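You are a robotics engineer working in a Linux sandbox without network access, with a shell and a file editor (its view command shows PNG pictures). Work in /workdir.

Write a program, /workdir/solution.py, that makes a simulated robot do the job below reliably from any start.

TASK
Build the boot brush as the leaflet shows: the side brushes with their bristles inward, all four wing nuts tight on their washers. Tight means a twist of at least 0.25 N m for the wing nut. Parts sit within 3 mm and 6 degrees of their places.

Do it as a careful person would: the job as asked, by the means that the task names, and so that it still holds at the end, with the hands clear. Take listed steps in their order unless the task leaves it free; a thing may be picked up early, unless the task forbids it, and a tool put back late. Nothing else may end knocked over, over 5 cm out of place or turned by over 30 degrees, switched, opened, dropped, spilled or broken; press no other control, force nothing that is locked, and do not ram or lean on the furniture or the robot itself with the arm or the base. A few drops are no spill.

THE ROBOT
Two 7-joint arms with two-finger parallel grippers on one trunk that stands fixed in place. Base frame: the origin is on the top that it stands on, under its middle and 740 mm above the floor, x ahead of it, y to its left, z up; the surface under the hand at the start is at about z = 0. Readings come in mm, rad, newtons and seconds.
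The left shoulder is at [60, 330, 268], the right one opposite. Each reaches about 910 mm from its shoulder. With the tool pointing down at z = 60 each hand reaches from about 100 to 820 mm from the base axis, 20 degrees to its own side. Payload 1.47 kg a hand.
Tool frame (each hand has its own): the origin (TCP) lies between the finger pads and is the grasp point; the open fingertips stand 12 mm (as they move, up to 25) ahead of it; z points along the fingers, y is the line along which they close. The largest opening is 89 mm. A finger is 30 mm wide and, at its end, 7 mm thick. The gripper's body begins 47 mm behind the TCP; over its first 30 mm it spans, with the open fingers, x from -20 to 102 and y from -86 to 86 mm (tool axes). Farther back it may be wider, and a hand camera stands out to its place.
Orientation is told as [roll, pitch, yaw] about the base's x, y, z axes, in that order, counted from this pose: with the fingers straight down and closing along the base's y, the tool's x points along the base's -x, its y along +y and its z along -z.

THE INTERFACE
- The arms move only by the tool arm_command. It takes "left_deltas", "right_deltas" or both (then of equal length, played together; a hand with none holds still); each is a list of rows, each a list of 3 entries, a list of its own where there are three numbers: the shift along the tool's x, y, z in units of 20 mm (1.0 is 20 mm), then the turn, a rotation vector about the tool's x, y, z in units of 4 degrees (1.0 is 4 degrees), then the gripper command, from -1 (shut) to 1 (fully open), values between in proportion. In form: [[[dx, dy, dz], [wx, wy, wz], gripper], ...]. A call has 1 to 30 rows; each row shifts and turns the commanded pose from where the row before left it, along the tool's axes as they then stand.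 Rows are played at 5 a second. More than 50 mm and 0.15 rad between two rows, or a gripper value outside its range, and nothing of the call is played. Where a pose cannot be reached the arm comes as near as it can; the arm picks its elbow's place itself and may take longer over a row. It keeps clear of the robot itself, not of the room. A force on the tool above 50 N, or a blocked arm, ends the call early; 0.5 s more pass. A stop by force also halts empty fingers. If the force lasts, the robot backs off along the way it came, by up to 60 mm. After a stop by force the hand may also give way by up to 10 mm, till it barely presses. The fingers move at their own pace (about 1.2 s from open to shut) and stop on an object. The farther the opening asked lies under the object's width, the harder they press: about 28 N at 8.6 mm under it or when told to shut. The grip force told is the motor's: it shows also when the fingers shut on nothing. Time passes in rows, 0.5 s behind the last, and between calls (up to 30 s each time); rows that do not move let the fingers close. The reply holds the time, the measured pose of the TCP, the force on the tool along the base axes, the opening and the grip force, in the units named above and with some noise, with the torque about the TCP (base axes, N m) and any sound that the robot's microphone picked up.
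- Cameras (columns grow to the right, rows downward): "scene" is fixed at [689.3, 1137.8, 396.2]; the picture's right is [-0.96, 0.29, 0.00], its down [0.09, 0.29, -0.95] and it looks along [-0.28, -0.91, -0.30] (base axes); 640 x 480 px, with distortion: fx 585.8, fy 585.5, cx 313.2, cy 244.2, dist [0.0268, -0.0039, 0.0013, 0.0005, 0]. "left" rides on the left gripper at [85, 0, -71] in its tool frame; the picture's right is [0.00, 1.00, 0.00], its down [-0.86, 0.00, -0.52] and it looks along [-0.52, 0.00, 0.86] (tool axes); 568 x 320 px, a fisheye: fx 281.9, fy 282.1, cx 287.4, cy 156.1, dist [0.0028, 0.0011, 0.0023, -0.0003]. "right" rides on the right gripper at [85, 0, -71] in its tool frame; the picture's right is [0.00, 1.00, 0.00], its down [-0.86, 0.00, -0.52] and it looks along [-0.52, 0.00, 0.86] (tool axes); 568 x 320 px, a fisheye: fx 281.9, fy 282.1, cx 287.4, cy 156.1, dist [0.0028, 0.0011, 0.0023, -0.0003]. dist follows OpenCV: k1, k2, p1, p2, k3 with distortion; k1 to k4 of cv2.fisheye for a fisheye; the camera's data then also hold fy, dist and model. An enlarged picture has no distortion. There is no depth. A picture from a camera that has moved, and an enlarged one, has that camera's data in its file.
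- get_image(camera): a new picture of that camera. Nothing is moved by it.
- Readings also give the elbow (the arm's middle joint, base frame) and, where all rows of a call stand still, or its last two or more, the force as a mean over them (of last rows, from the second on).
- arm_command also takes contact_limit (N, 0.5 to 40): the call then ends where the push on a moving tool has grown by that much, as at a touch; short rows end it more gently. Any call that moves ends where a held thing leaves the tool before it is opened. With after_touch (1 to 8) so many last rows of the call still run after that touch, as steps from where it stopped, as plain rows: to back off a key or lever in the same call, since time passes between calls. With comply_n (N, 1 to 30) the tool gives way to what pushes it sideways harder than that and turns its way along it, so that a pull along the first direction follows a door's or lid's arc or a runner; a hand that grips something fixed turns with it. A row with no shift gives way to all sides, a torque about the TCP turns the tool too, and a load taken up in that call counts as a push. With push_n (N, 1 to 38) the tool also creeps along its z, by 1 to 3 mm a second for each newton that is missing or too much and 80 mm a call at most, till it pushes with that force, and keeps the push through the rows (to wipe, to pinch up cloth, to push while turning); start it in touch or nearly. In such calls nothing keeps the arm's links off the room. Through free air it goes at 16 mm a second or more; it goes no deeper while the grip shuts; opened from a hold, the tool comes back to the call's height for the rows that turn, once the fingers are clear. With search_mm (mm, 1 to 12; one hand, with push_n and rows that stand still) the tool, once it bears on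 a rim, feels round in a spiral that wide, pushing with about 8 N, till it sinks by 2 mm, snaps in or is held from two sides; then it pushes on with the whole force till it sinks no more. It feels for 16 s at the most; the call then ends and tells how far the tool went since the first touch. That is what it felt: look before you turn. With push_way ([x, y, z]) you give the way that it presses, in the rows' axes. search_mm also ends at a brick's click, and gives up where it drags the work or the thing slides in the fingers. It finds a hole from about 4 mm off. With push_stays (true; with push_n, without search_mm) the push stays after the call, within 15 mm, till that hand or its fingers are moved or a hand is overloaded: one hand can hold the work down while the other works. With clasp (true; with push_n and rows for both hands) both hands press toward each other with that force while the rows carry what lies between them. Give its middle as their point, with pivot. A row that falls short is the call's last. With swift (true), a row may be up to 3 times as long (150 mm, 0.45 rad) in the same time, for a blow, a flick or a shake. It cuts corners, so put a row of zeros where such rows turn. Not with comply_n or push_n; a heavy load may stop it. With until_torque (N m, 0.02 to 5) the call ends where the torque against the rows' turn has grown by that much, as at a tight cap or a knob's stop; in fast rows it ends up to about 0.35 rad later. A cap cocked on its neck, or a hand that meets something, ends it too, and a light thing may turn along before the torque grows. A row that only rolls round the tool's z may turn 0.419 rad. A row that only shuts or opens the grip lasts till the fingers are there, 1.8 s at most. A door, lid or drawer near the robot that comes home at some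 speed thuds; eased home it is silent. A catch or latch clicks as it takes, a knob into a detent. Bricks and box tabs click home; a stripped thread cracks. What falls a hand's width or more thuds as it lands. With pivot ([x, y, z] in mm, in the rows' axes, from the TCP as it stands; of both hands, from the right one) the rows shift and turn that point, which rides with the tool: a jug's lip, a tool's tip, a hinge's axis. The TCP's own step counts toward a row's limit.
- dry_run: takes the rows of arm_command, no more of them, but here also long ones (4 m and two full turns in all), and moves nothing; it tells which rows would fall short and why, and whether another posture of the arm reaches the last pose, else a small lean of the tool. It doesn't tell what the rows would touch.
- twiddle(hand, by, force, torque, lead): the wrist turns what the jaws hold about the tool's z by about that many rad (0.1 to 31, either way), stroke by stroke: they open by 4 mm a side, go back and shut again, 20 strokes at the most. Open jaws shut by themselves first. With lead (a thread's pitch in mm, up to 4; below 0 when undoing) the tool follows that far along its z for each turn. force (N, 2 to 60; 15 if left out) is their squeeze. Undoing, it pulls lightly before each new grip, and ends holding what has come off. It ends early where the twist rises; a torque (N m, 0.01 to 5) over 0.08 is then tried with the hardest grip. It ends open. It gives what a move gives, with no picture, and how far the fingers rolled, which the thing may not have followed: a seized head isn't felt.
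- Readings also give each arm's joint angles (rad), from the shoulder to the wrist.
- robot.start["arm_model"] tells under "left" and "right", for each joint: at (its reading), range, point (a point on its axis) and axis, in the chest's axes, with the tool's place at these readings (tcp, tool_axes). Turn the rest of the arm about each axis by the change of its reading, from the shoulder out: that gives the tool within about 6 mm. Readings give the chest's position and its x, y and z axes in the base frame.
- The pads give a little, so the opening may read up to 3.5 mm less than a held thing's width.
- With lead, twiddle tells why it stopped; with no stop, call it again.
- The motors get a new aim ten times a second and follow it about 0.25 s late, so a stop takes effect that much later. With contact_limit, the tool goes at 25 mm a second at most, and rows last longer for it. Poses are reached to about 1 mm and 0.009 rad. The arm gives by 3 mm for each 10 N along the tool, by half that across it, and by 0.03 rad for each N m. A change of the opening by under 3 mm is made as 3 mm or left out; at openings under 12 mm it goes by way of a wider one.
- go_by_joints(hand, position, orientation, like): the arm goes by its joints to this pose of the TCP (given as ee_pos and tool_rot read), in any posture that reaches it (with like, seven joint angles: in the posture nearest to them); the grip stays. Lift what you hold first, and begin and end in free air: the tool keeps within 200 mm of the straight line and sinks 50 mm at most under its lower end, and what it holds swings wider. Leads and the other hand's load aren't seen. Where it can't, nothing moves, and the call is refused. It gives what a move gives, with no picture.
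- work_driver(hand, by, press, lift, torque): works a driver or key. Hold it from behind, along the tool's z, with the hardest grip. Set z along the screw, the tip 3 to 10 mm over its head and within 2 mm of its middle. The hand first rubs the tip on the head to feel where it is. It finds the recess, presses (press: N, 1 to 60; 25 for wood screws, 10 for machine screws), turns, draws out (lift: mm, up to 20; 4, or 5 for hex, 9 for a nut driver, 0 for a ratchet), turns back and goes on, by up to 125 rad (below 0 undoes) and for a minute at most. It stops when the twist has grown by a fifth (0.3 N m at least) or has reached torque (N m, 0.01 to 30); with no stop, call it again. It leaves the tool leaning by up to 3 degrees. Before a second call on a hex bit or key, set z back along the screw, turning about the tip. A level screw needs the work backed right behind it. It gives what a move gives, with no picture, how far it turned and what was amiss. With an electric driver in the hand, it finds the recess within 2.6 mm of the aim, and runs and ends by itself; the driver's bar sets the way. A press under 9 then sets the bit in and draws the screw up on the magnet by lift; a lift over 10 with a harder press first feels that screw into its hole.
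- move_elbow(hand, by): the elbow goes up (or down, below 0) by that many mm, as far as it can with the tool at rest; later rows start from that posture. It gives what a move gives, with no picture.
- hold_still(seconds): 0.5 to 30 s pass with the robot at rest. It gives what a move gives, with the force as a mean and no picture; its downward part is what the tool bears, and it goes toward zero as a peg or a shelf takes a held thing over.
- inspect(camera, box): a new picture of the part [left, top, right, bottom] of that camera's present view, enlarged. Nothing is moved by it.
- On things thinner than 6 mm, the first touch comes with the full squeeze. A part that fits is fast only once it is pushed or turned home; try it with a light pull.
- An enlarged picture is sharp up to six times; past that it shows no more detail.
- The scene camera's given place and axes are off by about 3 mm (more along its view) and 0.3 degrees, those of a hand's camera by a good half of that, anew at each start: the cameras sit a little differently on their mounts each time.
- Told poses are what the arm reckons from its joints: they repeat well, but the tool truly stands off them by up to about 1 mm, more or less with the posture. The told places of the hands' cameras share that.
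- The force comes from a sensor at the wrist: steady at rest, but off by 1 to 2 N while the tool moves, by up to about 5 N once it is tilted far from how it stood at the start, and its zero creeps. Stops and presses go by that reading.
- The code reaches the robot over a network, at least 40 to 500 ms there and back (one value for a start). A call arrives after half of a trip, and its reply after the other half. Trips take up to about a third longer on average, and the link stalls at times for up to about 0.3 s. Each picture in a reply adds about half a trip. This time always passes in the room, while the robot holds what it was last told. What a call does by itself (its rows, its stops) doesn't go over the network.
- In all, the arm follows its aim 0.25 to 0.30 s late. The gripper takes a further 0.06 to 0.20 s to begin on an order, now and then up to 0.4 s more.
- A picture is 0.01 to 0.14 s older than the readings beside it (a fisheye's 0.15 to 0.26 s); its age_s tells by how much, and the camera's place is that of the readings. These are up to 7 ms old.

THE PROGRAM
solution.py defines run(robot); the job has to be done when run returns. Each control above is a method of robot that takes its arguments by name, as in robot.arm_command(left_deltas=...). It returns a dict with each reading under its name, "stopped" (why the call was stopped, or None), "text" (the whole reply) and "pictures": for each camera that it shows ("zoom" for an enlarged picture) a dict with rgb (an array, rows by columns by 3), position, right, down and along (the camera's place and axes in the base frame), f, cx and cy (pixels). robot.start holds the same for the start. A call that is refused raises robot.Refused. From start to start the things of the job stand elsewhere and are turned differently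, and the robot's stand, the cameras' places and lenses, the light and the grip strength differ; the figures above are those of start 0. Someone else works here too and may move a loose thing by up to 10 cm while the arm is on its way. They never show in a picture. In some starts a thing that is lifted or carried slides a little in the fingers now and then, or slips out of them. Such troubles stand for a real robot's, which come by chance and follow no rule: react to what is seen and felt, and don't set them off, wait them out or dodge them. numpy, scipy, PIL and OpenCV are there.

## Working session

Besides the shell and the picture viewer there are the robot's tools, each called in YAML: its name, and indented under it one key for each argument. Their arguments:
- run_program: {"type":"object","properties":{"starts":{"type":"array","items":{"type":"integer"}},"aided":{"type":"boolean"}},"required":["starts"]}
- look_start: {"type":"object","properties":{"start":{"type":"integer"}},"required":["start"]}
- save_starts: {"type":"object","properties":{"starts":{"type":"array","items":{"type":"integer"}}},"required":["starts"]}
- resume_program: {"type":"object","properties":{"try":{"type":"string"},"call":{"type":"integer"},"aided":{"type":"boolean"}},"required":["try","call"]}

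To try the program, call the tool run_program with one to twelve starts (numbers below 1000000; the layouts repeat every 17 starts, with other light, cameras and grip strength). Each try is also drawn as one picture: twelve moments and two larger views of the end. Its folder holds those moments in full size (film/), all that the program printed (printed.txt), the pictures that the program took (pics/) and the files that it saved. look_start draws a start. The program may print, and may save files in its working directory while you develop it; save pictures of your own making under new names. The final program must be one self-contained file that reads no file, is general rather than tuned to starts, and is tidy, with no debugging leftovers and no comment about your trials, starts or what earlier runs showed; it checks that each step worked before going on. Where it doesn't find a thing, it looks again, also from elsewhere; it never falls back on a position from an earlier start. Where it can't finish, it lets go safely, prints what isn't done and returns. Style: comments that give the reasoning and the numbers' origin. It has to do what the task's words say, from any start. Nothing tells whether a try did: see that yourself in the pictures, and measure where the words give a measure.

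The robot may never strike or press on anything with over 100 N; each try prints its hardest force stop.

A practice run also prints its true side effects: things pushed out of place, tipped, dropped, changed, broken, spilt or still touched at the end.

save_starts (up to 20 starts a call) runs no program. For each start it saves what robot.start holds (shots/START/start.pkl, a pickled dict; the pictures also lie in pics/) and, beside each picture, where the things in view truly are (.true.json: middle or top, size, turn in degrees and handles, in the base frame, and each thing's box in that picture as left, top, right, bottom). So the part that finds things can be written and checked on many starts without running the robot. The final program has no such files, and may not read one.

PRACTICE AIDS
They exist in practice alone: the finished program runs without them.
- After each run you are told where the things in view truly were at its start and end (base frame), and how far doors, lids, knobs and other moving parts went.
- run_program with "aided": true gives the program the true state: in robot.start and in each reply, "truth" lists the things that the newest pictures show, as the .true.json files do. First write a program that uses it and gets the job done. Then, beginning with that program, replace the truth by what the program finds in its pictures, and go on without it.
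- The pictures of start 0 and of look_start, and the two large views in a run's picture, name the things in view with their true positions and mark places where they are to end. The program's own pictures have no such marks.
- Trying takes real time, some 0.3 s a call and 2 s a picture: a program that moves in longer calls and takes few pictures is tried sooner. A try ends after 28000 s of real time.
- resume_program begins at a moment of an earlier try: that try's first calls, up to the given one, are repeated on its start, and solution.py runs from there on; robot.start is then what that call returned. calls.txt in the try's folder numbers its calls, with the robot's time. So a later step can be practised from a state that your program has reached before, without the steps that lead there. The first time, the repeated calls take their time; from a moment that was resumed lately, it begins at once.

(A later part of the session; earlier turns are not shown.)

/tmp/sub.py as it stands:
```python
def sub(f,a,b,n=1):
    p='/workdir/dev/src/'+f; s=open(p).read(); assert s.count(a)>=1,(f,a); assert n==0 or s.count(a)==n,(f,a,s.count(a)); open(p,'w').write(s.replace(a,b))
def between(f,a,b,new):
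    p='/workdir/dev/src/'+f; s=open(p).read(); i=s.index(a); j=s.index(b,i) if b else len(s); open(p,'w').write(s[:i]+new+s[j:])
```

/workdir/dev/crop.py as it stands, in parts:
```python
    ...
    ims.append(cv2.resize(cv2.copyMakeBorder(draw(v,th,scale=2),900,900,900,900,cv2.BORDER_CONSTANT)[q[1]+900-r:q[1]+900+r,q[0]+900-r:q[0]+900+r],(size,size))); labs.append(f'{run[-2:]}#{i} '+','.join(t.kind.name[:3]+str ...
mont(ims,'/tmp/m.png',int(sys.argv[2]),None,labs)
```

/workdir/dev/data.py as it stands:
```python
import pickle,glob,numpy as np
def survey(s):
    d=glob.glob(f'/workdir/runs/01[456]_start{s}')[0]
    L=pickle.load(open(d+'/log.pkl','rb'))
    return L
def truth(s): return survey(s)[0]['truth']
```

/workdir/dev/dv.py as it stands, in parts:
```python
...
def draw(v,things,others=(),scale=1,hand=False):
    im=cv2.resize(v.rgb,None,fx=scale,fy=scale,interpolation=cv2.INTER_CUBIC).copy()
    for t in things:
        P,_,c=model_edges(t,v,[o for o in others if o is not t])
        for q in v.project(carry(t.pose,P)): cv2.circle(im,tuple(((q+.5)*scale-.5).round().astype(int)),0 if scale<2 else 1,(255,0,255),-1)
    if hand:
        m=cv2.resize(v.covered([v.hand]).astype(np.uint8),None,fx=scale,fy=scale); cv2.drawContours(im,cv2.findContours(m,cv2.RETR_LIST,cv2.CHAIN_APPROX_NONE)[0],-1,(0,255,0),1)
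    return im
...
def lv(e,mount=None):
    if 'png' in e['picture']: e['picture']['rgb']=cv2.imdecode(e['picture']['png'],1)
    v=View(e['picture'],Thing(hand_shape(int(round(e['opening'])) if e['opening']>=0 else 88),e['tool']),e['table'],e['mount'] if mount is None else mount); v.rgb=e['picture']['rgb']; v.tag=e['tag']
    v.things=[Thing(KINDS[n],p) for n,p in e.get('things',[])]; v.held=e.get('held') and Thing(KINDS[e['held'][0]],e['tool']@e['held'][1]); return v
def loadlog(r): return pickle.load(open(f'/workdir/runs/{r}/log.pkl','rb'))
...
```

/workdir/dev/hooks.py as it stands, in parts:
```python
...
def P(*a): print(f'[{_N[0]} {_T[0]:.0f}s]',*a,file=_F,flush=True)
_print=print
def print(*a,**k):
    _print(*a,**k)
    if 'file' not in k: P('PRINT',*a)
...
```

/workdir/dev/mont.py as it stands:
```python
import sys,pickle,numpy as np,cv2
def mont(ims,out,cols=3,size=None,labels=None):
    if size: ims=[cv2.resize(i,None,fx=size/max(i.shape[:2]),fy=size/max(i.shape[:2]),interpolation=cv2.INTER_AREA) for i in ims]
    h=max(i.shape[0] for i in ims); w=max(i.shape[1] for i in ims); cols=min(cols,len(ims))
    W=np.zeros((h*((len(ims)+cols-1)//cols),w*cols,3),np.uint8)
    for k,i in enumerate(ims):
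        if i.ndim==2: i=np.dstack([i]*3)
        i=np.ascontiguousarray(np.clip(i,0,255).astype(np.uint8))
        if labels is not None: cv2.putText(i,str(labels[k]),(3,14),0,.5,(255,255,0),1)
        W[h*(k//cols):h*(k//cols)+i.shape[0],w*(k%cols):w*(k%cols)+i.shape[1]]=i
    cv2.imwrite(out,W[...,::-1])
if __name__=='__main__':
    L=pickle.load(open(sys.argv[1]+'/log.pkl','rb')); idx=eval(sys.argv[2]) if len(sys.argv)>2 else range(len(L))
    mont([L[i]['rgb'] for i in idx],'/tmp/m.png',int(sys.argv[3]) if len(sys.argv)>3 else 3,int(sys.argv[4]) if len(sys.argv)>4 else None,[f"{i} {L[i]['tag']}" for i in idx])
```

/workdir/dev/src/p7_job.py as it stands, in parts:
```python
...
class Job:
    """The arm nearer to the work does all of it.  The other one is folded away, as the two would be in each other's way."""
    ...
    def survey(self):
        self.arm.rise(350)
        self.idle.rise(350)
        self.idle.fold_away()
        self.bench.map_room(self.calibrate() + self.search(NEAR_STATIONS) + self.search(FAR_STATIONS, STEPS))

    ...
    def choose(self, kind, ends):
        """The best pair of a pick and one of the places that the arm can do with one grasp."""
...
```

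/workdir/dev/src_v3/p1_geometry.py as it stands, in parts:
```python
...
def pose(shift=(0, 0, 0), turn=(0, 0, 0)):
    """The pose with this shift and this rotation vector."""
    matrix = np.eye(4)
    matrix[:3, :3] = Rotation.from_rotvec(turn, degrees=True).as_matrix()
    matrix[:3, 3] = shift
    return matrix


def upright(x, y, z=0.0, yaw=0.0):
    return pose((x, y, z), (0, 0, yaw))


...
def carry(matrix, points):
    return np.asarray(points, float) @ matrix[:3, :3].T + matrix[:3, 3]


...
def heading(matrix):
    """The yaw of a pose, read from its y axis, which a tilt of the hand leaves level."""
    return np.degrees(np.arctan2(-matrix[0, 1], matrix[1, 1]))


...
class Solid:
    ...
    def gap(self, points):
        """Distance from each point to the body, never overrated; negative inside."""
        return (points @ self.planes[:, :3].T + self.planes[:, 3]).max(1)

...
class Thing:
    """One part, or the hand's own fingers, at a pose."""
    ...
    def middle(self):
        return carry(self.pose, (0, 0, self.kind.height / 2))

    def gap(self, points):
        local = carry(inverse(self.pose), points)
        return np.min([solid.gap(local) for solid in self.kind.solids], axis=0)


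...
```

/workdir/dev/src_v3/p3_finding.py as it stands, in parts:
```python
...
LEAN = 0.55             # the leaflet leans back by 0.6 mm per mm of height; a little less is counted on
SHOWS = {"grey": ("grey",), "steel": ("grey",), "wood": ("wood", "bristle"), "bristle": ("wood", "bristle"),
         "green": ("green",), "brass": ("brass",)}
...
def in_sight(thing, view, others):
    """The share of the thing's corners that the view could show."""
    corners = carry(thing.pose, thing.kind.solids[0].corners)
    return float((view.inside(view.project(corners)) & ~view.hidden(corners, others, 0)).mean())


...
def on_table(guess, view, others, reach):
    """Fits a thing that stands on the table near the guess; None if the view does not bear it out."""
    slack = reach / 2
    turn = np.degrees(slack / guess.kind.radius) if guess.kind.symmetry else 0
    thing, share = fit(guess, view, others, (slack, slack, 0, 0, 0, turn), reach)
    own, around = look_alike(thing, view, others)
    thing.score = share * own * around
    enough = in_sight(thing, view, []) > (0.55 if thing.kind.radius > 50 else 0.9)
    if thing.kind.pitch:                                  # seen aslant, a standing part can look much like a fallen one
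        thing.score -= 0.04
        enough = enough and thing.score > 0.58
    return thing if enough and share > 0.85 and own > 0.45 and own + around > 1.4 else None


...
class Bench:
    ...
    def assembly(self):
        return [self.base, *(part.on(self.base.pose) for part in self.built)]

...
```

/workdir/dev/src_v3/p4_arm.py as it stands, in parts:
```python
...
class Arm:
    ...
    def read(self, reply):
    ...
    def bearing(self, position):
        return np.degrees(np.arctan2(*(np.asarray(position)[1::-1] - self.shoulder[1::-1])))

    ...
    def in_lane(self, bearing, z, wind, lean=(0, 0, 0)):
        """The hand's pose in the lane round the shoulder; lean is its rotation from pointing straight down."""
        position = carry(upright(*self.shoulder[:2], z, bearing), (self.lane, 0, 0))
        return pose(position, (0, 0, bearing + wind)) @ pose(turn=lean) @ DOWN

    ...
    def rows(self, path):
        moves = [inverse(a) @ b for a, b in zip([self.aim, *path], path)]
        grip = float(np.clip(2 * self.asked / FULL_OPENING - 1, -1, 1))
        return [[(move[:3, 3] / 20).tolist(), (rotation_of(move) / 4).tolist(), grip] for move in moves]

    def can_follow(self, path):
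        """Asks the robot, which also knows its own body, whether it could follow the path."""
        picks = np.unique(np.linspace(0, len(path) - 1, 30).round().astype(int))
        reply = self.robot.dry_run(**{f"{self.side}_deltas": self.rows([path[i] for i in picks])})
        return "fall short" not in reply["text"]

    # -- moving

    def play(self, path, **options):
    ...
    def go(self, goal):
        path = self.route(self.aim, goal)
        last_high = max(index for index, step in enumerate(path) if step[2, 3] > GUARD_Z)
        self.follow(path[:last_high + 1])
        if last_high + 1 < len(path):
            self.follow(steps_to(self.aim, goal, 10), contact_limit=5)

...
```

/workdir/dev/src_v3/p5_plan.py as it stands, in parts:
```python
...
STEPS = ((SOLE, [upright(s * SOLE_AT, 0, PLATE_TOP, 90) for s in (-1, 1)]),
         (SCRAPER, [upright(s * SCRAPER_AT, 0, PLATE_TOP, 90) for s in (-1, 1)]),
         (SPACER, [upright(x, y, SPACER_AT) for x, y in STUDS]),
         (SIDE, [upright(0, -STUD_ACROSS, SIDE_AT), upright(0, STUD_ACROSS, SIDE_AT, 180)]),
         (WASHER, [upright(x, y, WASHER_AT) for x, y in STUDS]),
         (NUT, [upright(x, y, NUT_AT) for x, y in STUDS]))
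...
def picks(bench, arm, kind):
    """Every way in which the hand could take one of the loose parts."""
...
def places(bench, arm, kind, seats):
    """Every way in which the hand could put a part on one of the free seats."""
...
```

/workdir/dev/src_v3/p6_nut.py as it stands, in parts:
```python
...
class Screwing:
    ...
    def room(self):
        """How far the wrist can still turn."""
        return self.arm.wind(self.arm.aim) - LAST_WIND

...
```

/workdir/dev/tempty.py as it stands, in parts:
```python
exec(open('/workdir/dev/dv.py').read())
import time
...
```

```bash
cd /workdir && grep -n -B8 -A8 "PRINT Trying" runs/032_start54/trace.txt | grep -v hold | cut -c1-220; for s in 53 56 65 59; do echo == $s; grep -n -B6 -A3 "PRINT Trying again: the fingers did" runs/032_start$s/trace.txt | cut -c1-200; done
```

```text
2-[8 33s]   base [405.51 231.72] 45.0
3-[24 55s] mount [-0.32  0.94 -0.81  0.23  0.07 -0.24] 5 base [406.61 230.97] 45.2
4-[39 75s] survey [('scr', 527, 500, 0.98), ('was', 570, 547, 0.95), ('was', 487, 599, 0.95), ('sid', 701, 305, 0.95), ('sol', 501, 410, 0.83), ('spa', 589, 336, 0.85), ('spa', 610, 368, 0.83), ('win', 602, 436, 0.71), (
5-[42 75s] ===== sole brush pick [242. 110.  47.] wind 178 tilt 0 worth 10.0 g [ 0.   0.  47.3] 0.0 0 seat [-36.   0.] wind 156 worth 10.0
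6-[47 87s]   sink [59.3  4. ] False at [240.2 109.2  78.3] e [-0.09  0.64 -0.3 ] [-0.11 -0.17  0.37] F [-0.7 -0.3 -0.2] T [ 0.05 -0.11  0.  ] op 60.0
7-[50 90s]   settled [ 0.09 -0.88  0.6 ] [ 0.23  0.17 -0.14]
8-[51 92s]    stop: stopped in row 5 (left hand): the force on the tool changed by as much []
9-[51 92s]   sink [30.7  4. ] True at [241.4 110.1  63.5] e [-0.  0.  0.] [ 0.  0. -0.] F [0.  0.  1.2] T [-0.01 -0.04  0.  ] op 60.0
10:[51 92s] PRINT Trying again: the fingers met something on their way down.
11-[58 102s]   fit find_base #12 base [-1.2  -0.16 -0.  ] [-0.   -0.    1.99] 1.00 [0.99 0.98]
12-[58 102s]   base [407.21 231.09] 45.1
13-[58 102s]   note #12 [('wing nut', 134, -33, 0.56)]
14-[61 109s]   note #13 [('wing nut', 135, -33, 0.57)]
15-[64 109s] ===== sole brush pick [502. 410.  47.] wind 119 tilt 0 worth 10.0 g [ 0.   0.  47.3] 0.0 0 seat [-36.   0.] wind 156 worth 10.0
16-[67 121s]   note #14 [('wing nut', 135, -33, 0.57)]
17-[69 127s]   sink [59.3  4. ] False at [500.7 409.   78.9] e [ 0.4   0.51 -0.9 ] [-0.    0.11  0.08] F [-0.3 -0.4  0.2] T [ 0.06 -0.04  0.  ] op 60.0
18-[71 130s]   settled [0.24 0.38 0.3 ] [-0.    0.11  0.08]
--
350-[487 757s]    dry: left hand would fall short: row 21 (row 21: the arm would meet the robot's body; short by 35.0 mm and 0.0 rad; no clear posture reaches the last pose 
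351-[489 757s]    dry: left hand would fall short: row 21 (row 21: the arm would meet the robot's body; short by 35.0 mm and 0.0 rad; no clear posture reaches the last pose 
352-[491 757s]    dry: left hand would fall short: row 21 (row 21: the arm would meet the robot's body; short by 35.0 mm and 0.0 rad; no clear posture reaches the last pose 
353-[493 757s]    dry: left hand would fall short: row 21 (row 21: the arm would meet the robot's body; short by 35.0 mm and 0.0 rad; no clear posture reaches the last pose 
354-[495 757s]    dry: left hand would fall short: row 23 (row 23: the arm would meet the robot's body; short by 30.0 mm and 0.0 rad; another posture of the arm reaches the 
355-[497 757s]    dry: left hand would fall short: row 21 (row 21: the arm would meet the robot's body; short by 35.0 mm and 0.0 rad; no clear posture reaches the last pose 
356-[500 757s] ===== washer pick [96. 18. 28.] wind 128 tilt -0 worth 10.0 g [ 0.    0.   27.75] 0.0 0 seat [ 95. -92.] wind 162 worth 10.0
357-[503 768s]   note #62 []
358:[503 768s] PRINT Trying again: the washer is no longer where it was.
359-[510 779s]   fit find_base #63 base [ 0.18 -1.13 -0.  ] [ 0.   -0.   -1.85] 0.98 [0.3  0.44]
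360-[510 779s]   base [406.53 231.18] 45.3
361-[510 779s]   note #63 []
362-[511 779s]    dry: left hand would fall short: row 13 (row 13: the arm would meet the other arm; short by 11.0 mm and 0.035 rad; no clear posture reaches the last pose f
363-[512 779s]    dry: left hand would fall short: row 14, 15 (row 14: the arm would meet the other arm; short by 24.0 mm and 0.052 rad; no clear posture reaches the last po
364-[515 789s]   note #64 [('fallen washer1', 27, 39, 0.66)]
365-[517 789s]    dry: left hand would fall short: row 19 (row 19: the arm would meet the robot's body; short by 34.0 mm and 0.0 rad; no clear posture reaches the last pose 
366-[519 789s]    dry: left hand would fall short: row 20 (row 20: the arm would meet the robot's body; short by 34.0 mm and 0.0 rad; no clear posture reaches the last pose 
--
425-[598 906s]   note #73 []
426-[600 913s]   sink [60.9  4. ] False at [133.9 -32.2  53.8] e [0.57 0.09 3.1 ] [-0.4  -0.11 -0.2 ] F [ 0.  -0.6 -0.6] T [ 0.1   0.   -0.01] op 29.5
427-[603 916s]   settled [0.49 0.51 0.1 ] [ 0.29  0.11 -0.2 ]
428-[604 918s]   sink [29.1  4. ] False at [133.6 -31.8  27.4] e [0.8  0.11 2.78] [ 0.09 -0.25 -0.12] F [ 0.4 -0.4 -0.4] T [ 0.07  0.06 -0.01] op 29.5
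429-[605 919s]   grip 18.0 [ 0.5 -0.5 -0.5]
430-[606 919s]   fit in_hand #74 wing nut [ 0.13 -0.21  0.  ] [ 0.   -0.    0.07] 0.96 [0.92 0.59]
431-[607 921s]   taken [-0.54 -0.21 27.4 ] at [133.8 -31.9  87. ] e [ 0.77 -0.11  3.18] [ 0.09 -0.25 -0.12] F [-0.4 -0.4 -0.7] T [ 0.08 -0.06 -0.01] op 18.0 J [ 0.79 -0.1   0.59  2.59  0.09  0.63 -0.86]
432-[608 924s]    stop: stopped in row 13 (left hand): the held thing left the tool; the comma ['heard: thud']
433:[608 924s] PRINT Trying again: the arm stopped in row 13 (left hand): the held thing left the tool; the commanded pose is now the measured one.
434-[615 935s]   fit find_base #75 base [ 1.38 -2.5  -0.  ] [0.   0.   1.89] 0.97 [0.31 0.44]
435-[615 935s]   base [406.96 231.03] 45.2
436-[615 935s]   note #75 [('fallen wing nut5', 331, -5, 0.75)]
437-[618 943s]   note #76 [('fallen wing nut5', 332, -4, 0.78), ('fallen washer1', 9, 48, 0.6)]
438-[621 943s] ===== wing nut pick [189. -57.  28.] wind 139 tilt -0 worth 10.0 g [ 0.   0.  27.8] 0.0 0 seat [ 95. -92.] wind 325 worth 7.1
439-[624 952s]   note #77 [('fallen wing nut5', 332, -4, 0.78), ('fallen washer1', 9, 48, 0.6)]
440-[626 958s]   sink [60.9  4. ] False at [187.8 -56.3  56.1] e [-0.01  0.51  0.8 ] [-0.11 -0.11 -0.  ] F [ 0.3 -0.2 -0.2] T [0.04 0.04 0.  ] op 29.5
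441-[629 961s]   settled [-0.1  -0.43 -0.5 ] [ 0.   0.4 -0. ]
== 53
54-[106 187s]   seen_at sole brush [-0.57 -0.66  2.24] [0.03 0.14 0.06]
55-[109 187s] ===== scraper pick [570. 469.  43.] wind 122 tilt 12 worth 10.0 g [ 5.17  0.   43.44] 3.1 0 seat [100.   0.] wind 129 worth 10.0
56-[114 201s]   sink [58.4  4. ] False at [568.8 468.3  73.5] e [-0.95  0.95  1.33] [-0.23 -0.03 -0.02] F [ 0.1 -0.4 -0.1] T [0.07 0.   0.01] op 18.0
57-[116 204s]   settled [-0.1  -0.44  0.29] [-0.23 -0.03 -0.02]
58-[117 206s]   sink [31.6  4. ] False at [570.3 468.1  43.2] e [-0.12  0.74  1.15] [-0.38 -0.04 -0.03] F [ 0.2 -0.3 -0.1] T [0.05 0.02 0.02] op 18.0
59-[118 207s]   grip 0.0 [ 0.2 -0.4 -0.1]
60:[118 207s] PRINT Trying again: the fingers did not close on the scraper.
61-[125 219s]   fit find_base #20 base [-0.27  1.16  0.  ] [-0.    0.    2.07] 1.00 [0.65 0.94]
62-[125 219s]   base [387.13 256.06] 38.4
63-[125 219s]   note #20 [('wing nut', 186, -23, 0.59)]
== 56
4-[39 84s] survey [('sid', 734, 289, 0.92), ('win', 683, 496, 0.51), ('was', 610, 512, 0.94), ('was', 568, 560, 0.94), ('sol', 499, 422, 0.81), ('scr', 570, 450, 0.65), ('spa', 633, 365, 0.87), ('spa'
5-[42 84s] ===== sole brush pick [204. 141.  47.] wind 184 tilt 0 worth 10.0 g [ 0.   0.  47.3] 0.0 0 seat [-36.   0.] wind 149 worth 10.0
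6-[47 99s]   sink [59.3  4. ] False at [202.4 141.   79.2] e [-0.22  0.77 -1.2 ] [-0.29  0.   -0.06] F [-0.1 -0.1  0. ] T [ 0.02 -0.01  0.02] op 60.1
7-[50 103s]   settled [ 0.36 -0.18  0.  ] [ 0.11  0.29 -0.06]
8-[51 105s]   sink [30.7  4. ] False at [203.9 141.1  47.6] e [ 0.28  0.47 -1.21] [-0.21  0.21 -0.15] F [ 0.1  0.  -0.1] T [-0.01  0.02  0.01] op 60.1
9-[52 107s]   grip 0.0 [0.1 0.  0. ]
10:[52 107s] PRINT Trying again: the fingers did not close on the sole brush.
11-[59 120s]   fit find_base #12 base [-2.35  0.74 -0.  ] [-0.   -0.   -2.06] 1.00 [0.99 0.98]
12-[59 120s]   base [389.13 247.42] 39.6
13-[59 120s]   note #12 [('wing nut', 683, 496, 0.51)]
== 65
30-[73 122s]   seen_at sole brush [-1.23 -0.19  2.29] [0.02 0.13 0.04]
31-[76 122s] ===== sole brush pick [208. 163.  50.] wind 174 tilt -15 worth 10.0 g [-6.03  0.   50.38] 1.875 0 seat [36.  0.] wind 142 worth 7.0
32-[81 134s]   sink [62.4  4. ] False at [208.3 162.1  78.7] e [-0.02  0.14 -0.72] [-0.04 -0.07 -0.14] F [ 0.4  0.1 -0.1] T [-0.01  0.07  0.01] op 60.0
33-[84 137s]   settled [-0.32 -0.69  0.6 ] [ 0.11 -0.01  0.42]
34-[85 139s]   sink [27.6  4. ] False at [208.4 162.8  50.3] e [-0.1  -0.11 -1.12] [ 0.04 -0.14  0.17] F [ 0.4  0.7 -0.5] T [-0.09  0.08  0.03] op 60.0
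35-[86 141s]   grip 0.0 [ 0.4  0.6 -0.3]
36:[86 141s] PRINT Trying again: the fingers did not close on the sole brush.
37-[93 152s]   fit find_base #16 base [-1.93  2.16 -0.  ] [-0.   -0.    2.04] 1.00 [0.85 0.96]
38-[93 152s]   base [383.59 257.68] 44.0
39-[93 152s]   note #16 []
== 59
96-[173 281s] ===== scraper pick [568. 467.  43.] wind 114 tilt 12 worth 10.0 g [ 5.17  0.   43.44] 3.1 0 seat [100.   0.] wind 138 worth 10.0
97-[176 291s]   note #27 []
98-[178 297s]   sink [58.4  4. ] False at [566.8 467.7  73.8] e [-0.12 -0.69  1.2 ] [-0.14  0.43 -0.14] F [-1.3 -0.7 -0.9] T [ 0.08 -0.2   0.06] op 17.7
99-[181 300s]   settled [0.32 0.34 0.68] [ 0.19  0.09 -0.09]
100-[182 303s]   sink [31.6  4. ] False at [565.6 466.9  43.3] e [0.02 0.51 1.36] [ 0.23  0.46 -0.25] F [-1.4 -0.6 -0.6] T [ 0.08 -0.21  0.06] op 17.7
101-[183 304s]   grip 0.0 [-1.1 -0.5 -0.7]
102:[183 304s] PRINT Trying again: the fingers did not close on the scraper.
103-[190 317s]    JOINTS [ 0.01 -0.37 -0.    1.91 -0.    1.59  0.  ] None []
104-[193 320s]   fit find_base #28 base [-1.67 -0.85  0.  ] [-0.    0.   -1.94] 1.00 [0.69 1.  ]
105-[193 320s]   base [390.06 254.25] 48.7
```

```bash
cd /workdir && sed -n '364,424p' runs/032_start54/trace.txt | grep -v hold | cut -c1-210 | awk '/dry:/{n++; next} {if(n) print "   ("n" dry)"; n=0; print}'; cat > /tmp/v.py <<'E'
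exec(open('/workdir/dev/dv.py').read())
ims=[]
for r,idx in (('032_start54',[62,64,65,76]),):
    L=loadlog(r)
    for i in idx:
        v=lv(L[i]); th=lv(L[i+1]).things
        im=draw(v,th,th); cv2.putText(im,f'{r[-2:]} #{i} {v.tag}',(5,25),0,.8,(255,255,0),2); ims.append(cv2.resize(im,(640,640)))
cv2.imwrite('/tmp/m.png',np.vstack([np.hstack(ims[i:i+2]) for i in (0,2)])[...,::-1])
E
python3 /tmp/v.py
```

```text
[515 789s]   note #64 [('fallen washer1', 27, 39, 0.66)]
   (4 dry)
[526 789s] ===== washer pick [98. 18. 28.] wind 233 tilt -0 worth 8.0 g [ 0.    0.   27.75] 0.0 0 seat [ 95. -92.] wind 162 worth 10.0
[529 801s]   note #65 [('fallen washer1', 27, 39, 0.66)]
[531 808s]   sink [74.7  4. ] False at [96.3 18.1 43.3] e [ 0.11  0.46 -0.3 ] [-0.23 -0.11 -0.  ] F [ 0.1 -0.6 -0.1] T [0.12 0.02 0.  ] op 36.5
[534 811s]   settled [ 0.21  0.63 -0.4 ] [ 0.29 -0.23  0.  ]
[535 812s]   sink [15.3  4. ] False at [96.4 18.  28.3] e [ 0.11  0.33 -0.27] [-0.03 -0.31  0.  ] F [-0.3 -0.7  0.1] T [ 0.12 -0.04  0.  ] op 36.5
[536 814s]   grip 23.5 [ 0.1 -0.6  0.4]
[537 814s]   fit in_hand #66 washer [ 0.56 -0.12  0.  ] [ 0. -0. -0.] 1.00 [0.87 0.66]
[538 816s]   taken [-0.51 -0.12 28.3 ] at [96.  18.3 88.5] e [-0.38  0.27 -0.47] [ 0.08 -0.08 -0.12] F [ 0.  -0.5 -0.3] T [0.09 0.   0.  ] op 23.5 J [ 0.43 -0.53  1.1   2.73  0.67  0.79  0.44]
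[540 821s]   fit in_hand #67 washer [ 0.11 -0.    0.  ] [ 0. -0.  0.] 1.00 [0.93 0.  ]
[540 821s]   fit sight #67 base [-0.37 -0.56 -0.  ] [-0.  -0.  -0.2] 1.00 [0.25 0.4 ]
[540 821s]   fit sight #67 stud [-0.25  0.24  0.  ] [-0. -0. -0.] 1.00 [1. 0.]
[544 825s]   settled [-0.36  0.03 -0.3 ] [-0.23  0.11 -0.07]
[545 827s]   ease from
[552 835s]   ease 7.2 True
[553 837s]   sink [16.8  8. ] False at [538.7 232.9 138.3] e [-0.75 -0.42  0.59] [-0.19  0.12 -0.24] F [ 0.1 -0.5  0.1] T [ 0.09  0.02 -0.01] op 22.8
[554 839s]   sink [4.5 3.  0.8] False at [538.9 232.6 136. ] e [-0.43 -0.26 -1.6 ] [-0.19  0.12 -0.24] F [-1.  -0.4  2.5] T [ 0.11  0.02 -0.01] op 22.8
[558 844s]   fit seen_at #68 base [-0.21 -1.45 -0.  ] [-0.   -0.   -0.16] 0.93 [0.24 0.37]
[558 844s]   fit on_seat #68 washer [ 0.26 -0.25  1.13] [0.09 0.03 0.  ] 0.92 [1. 0.]
[558 844s]   seen_at washer [ 0.26 -0.25  1.13] [0.09 0.03 0.  ]
[561 844s] ===== washer pick [123. 187.  30.] wind 186 tilt -15 worth 6.0 g [ 2.47  0.   29.77] 10.875 0 seat [95. 92.] wind 205 worth 10.0
[564 854s]   note #69 [('fallen washer1', 27, 39, 0.66)]
[566 861s]   sink [76.8  4. ] False at [123.  188.3  43.6] e [-0.84 -0.37 -0.4 ] [-0.11 -0.07  0.02] F [-0.3 -0.2 -0.6] T [ 0.06 -0.02 -0.01] op 36.5
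[569 864s]   settled [-0.01  0.2   0.42] [-0.11 -0.07  0.02]
[570 865s]   sink [13.2  4. ] False at [122.7 188.5  29.2] e [-1.52 -0.41  0.06] [-0.26 -0.17  0.05] F [ 0.  -0.3 -0.5] T [ 0.07  0.02 -0.01] op 36.5
[571 867s]   grip 23.3 [ 0.3 -0.4 -0.4]
[572 867s]   fit in_hand #70 washer [ 0.99 -0.19  0.  ] [ 0. -0.  0.] 1.00 [0.97 0.97]
[573 868s]   taken [10.01 -0.19 27.54] at [122.7 187.8  90.1] e [-1.17 -0.07 -0.97] [-0.15 -0.17  0.05] F [ 0.  -0.3 -1. ] T [ 0.1   0.03 -0.02] op 23.3 J [ 0.74 -0.81  0.47  3.04  0.36  1.16 -0.21]
[575 874s]   fit in_hand #71 washer [0.05 0.01 0.  ] [-0. -0.  0.] 1.00 [1.   0.72]
[575 874s]   fit sight #71 base [ 0.14 -0.93 -0.  ] [ 0.   -0.   -0.12] 1.00 [0.35 0.37]
[575 874s]   fit sight #71 stud [-0.61  0.59  0.  ] [-0. -0. -0.] 1.00 [0. 1.]
[578 878s]   settled [ 0.01 -0.27 -0.21] [-0.13 -0.13 -0.05]
[579 879s]   ease from
[586 888s]   ease 7.2 True
[587 889s]   sink [17.  8.] False at [405.7 361.4 138.6] e [ 0.54 -1.42 -0.  ] [-0.2  -0.21 -0.01] F [ 0.1 -1.1  0.1] T [ 0.18  0.02 -0.04] op 23.3
[588 891s]    stop: stopped in row 5 (left hand): the force on the tool changed by as much []
[588 891s]   sink [3.9 3.  0.8] True at [405.7 361.3 137.2] e [-0.  0.  0.] [-0.  0.  0.] F [-0.3 -0.7  0.5] T [ 0.1   0.   -0.02] op 23.3
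[592 896s]   fit seen_at #72 base [ 0.14 -1.19 -0.  ] [ 0.   -0.   -0.11] 0.98 [0.34 0.31]
[592 896s]   fit on_seat #72 washer [0.84 0.76 1.22] [ 0.03  0.07 -0.  ] 0.95 [1.   0.96]
[592 896s]   seen_at washer [0.84 0.76 1.22] [ 0.03  0.07 -0.  ]
[595 896s] ===== wing nut pick [134. -32.  28.] wind 134 tilt 0 worth 10.0 g [ 0.   0.  27.8] 0.0 0 seat [ 95. -92.] wind 325 worth 7.1
```

View /tmp/m.png

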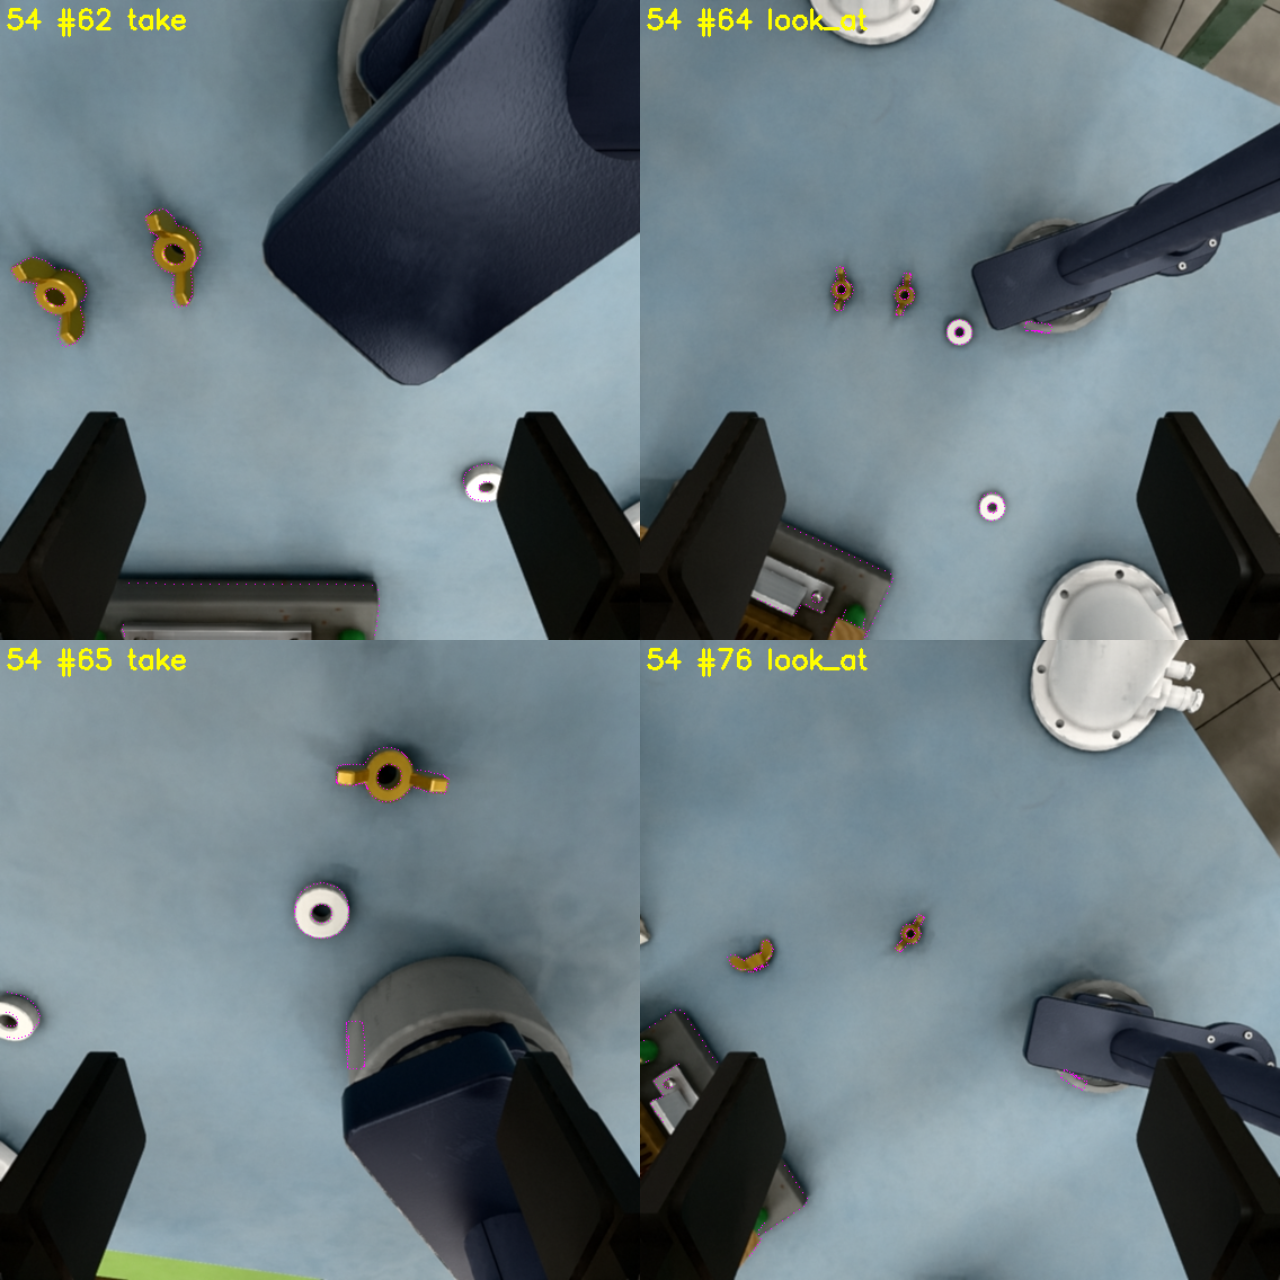

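```bash
cd /workdir && grep -l Traceback runs/02[3-9]*/printed.txt runs/03*/printed.txt; cat > /tmp/v.py <<'E'
exec(open('/workdir/dev/dv.py').read())
# where parts turned up that the first survey had elsewhere
for r in sorted(glob.glob('/workdir/runs/03[12]_*')+glob.glob('/workdir/runs/027_*')):
    L=loadlog(r.split('/')[-1])
    first=next(e for e in L if e['tag']=='take')['things']
    seen=[(n,p[:2,3]) for n,p in first]; out=[]
    for i,e in enumerate(L):
        for n,p in e['things']:
            if p[2,3]>10 or n=='base': continue
            b=n.replace('fallen ','').rstrip('0123456789')
            same=[q for m,q in seen if m==b]
            if not same or min(np.linalg.norm(q-p[:2,3]) for q in same)>20:
                gone=[q for q in same if not any(m.replace('fallen ','').rstrip('0123456789')==b and np.linalg.norm(q-pp[:2,3])<20 for m,pp in e['things'])]
                src=min(gone,key=lambda q:np.linalg.norm(q-p[:2,3])) if gone else None
                out.append(f"#{i} {n} {None if src is None else src.round()}->{p[:2,3].round()}"); seen.append((b,p[:2,3]))
    print(r[-11:],out)
E
python3 /tmp/v.py
```

```text
027_start28 []
027_start29 []
027_start31 ['#19 scraper None->[614. 141.]', '#36 spacer [552. 376.]->[306.  52.]']
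027_start36 ['#86 wing nut [230. -70.]->[277. -97.]']
027_start38 ['#33 spacer [314.  46.]->[241.  62.]']
027_start40 []
027_start43 ['#46 side brush [744. 279.]->[786. 364.]']
027_start44 ['#82 wing nut [154. -31.]->[133. -15.]']
031_start29 []
031_start31 []
031_start43 ['#82 wing nut [695. 382.]->[667. 332.]']
031_start44 ['#50 spacer [336.  41.]->[250.  91.]']
031_start47 []
031_start49 ['#45 side brush [619. 225.]->[647. 275.]', '#66 washer [499. 510.]->[504. 486.]']
031_start50 ['#63 washer [133.  31.]->[ 75. -28.]']
031_start52 ['#50 side brush [315. -90.]->[ 242. -113.]', '#76 washer [610. 504.]->[505. 465.]']
032_start51 []
032_start53 ['#21 scraper [574. 465.]->[516. 412.]']
032_start54 ['#14 sole brush [242. 110.]->[260.  57.]', '#65 fallen washer1 [487. 599.]->[27. 39.]', '#76 fallen wing nut5 [134. -33.]->[331.  -5.]', '#77 fallen washer1 [27. 39.]->[ 9. 48.]', '#92 wing nut [602. 436.]->[511. 688.]']
032_start55 []
032_start56 ['#9 washer [116.  39.]->[226.  26.]', '#13 sole brush [204. 141.]->[148. 214.]']
032_start57 []
032_start58 ['#77 wing nut [675. 461.]->[642. 375.]']
032_start59 ['#9 washer [69. 79.]->[223.  11.]', '#29 scraper [570. 463.]->[505. 445.]']
032_start62 []
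032_start63 []
032_start65 ['#17 sole brush [205. 168.]->[149. 202.]']
032_start66 ['#63 side brush [310. -80.]->[299. -56.]', '#99 fallen wing nut4 [172. -45.]->[120.  -1.]', '#99 fallen washer1 [125.  70.]->[-4. 49.]', '#101 fallen wing nut3 [551. 380.]->[496. 638.]', '#103 wing nut [551. 380.]->[611. 524.]']
```

```bash
cd /workdir && cat > /tmp/e.py <<'E'
exec(open('/tmp/sub.py').read())
sub('p3_finding.py','''SHOWS = {''','''POST = 60.0             # the robot's middle post stands on the origin; the rim of its foot can look like a washer
SHOWS = {''')
sub('p3_finding.py','''    enough = in_sight(thing, view, []) > (0.55 if thing.kind.radius > 50 else 0.9)
''','''    enough = in_sight(thing, view, []) > (0.55 if thing.kind.radius > 50 else 0.9) and np.linalg.norm(thing.pose[:2, 3]) > POST
''')
sub('p4_arm.py','''        reply = self.robot.dry_run(**{f"{self.side}_deltas": self.rows([path[i] for i in picks])})
        return "fall short" not in reply["text"]''','''        try:
            reply = self.robot.dry_run(**{f"{self.side}_deltas": self.rows([path[i] for i in picks])})
        except self.robot.Refused:                        # more than it will look ahead
            return False
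        return "fall short" not in reply["text"]''')
E
python3 /tmp/e.py; cat > dev/x_reach.py <<'E'
def _b(s):
    s.survey(); B=s.bench; a=s.arm; all_=list(B.loose); rng=np.random.default_rng(int(abs(B.base.pose[0,3])*1000))
    a.go(a.in_lane(a.bearing(s.middle),245,180))
    order=[k for k,_ in STEPS]; n=0; fails=0; t0=_time.time()
    while n<110 and _time.time()-t0<900:
        t=all_[rng.integers(len(all_))]; k=t.kind; si=order.index(k)
        d=rng.uniform(50,100); ang=rng.uniform(0,2*np.pi)
        m=Thing(k,upright(d*np.cos(ang),d*np.sin(ang))@t.pose@upright(0,0,0,rng.uniform(-25,25)))
        B.built=[Thing(kk,se) for kk,ses in STEPS[:si] for se in ses]
        rest=[o for o in all_ if order.index(o.kind)>si]
        sk=carry(m.pose,k.skin)
        if min(o.gap(sk).min() for o in B.assembly()+rest)<8: continue
        if min(np.linalg.norm(sk[:,:2]-c,axis=1).min()-r for c,r in(((0,0),55),((60,330),70),((60,-330),70)))<5: continue
        low=B.room[B.room[:,2]<k.height+8]
        if m.gap(low).min()<5: continue
        if not len(B.spots) or np.linalg.norm(B.spots[:,:2]-m.middle[:2],axis=1).min()>110: continue
        B.loose=rest+[m]; s.failed=[]; c0=_N[0]; n+=1
        np_=len(list(picks(B,a,k)))
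        try: s.choose(k,places(B,a,k,[STEPS[si][1][rng.integers(len(STEPS[si][1]))]])); ok=True
        except Setback: ok=False; fails+=1
        P('REACH',ok,k.name.replace(' ','_'),*m.pose[:2,3].round(),round(heading(m.pose)),np_,_N[0]-c0)
    _print('samples',n,'fails',fails)
Job.build=_b
Job.left_to_do=lambda s:[]
E
dev/mk.sh dev/x_reach.py
```

```text
(no output)
```

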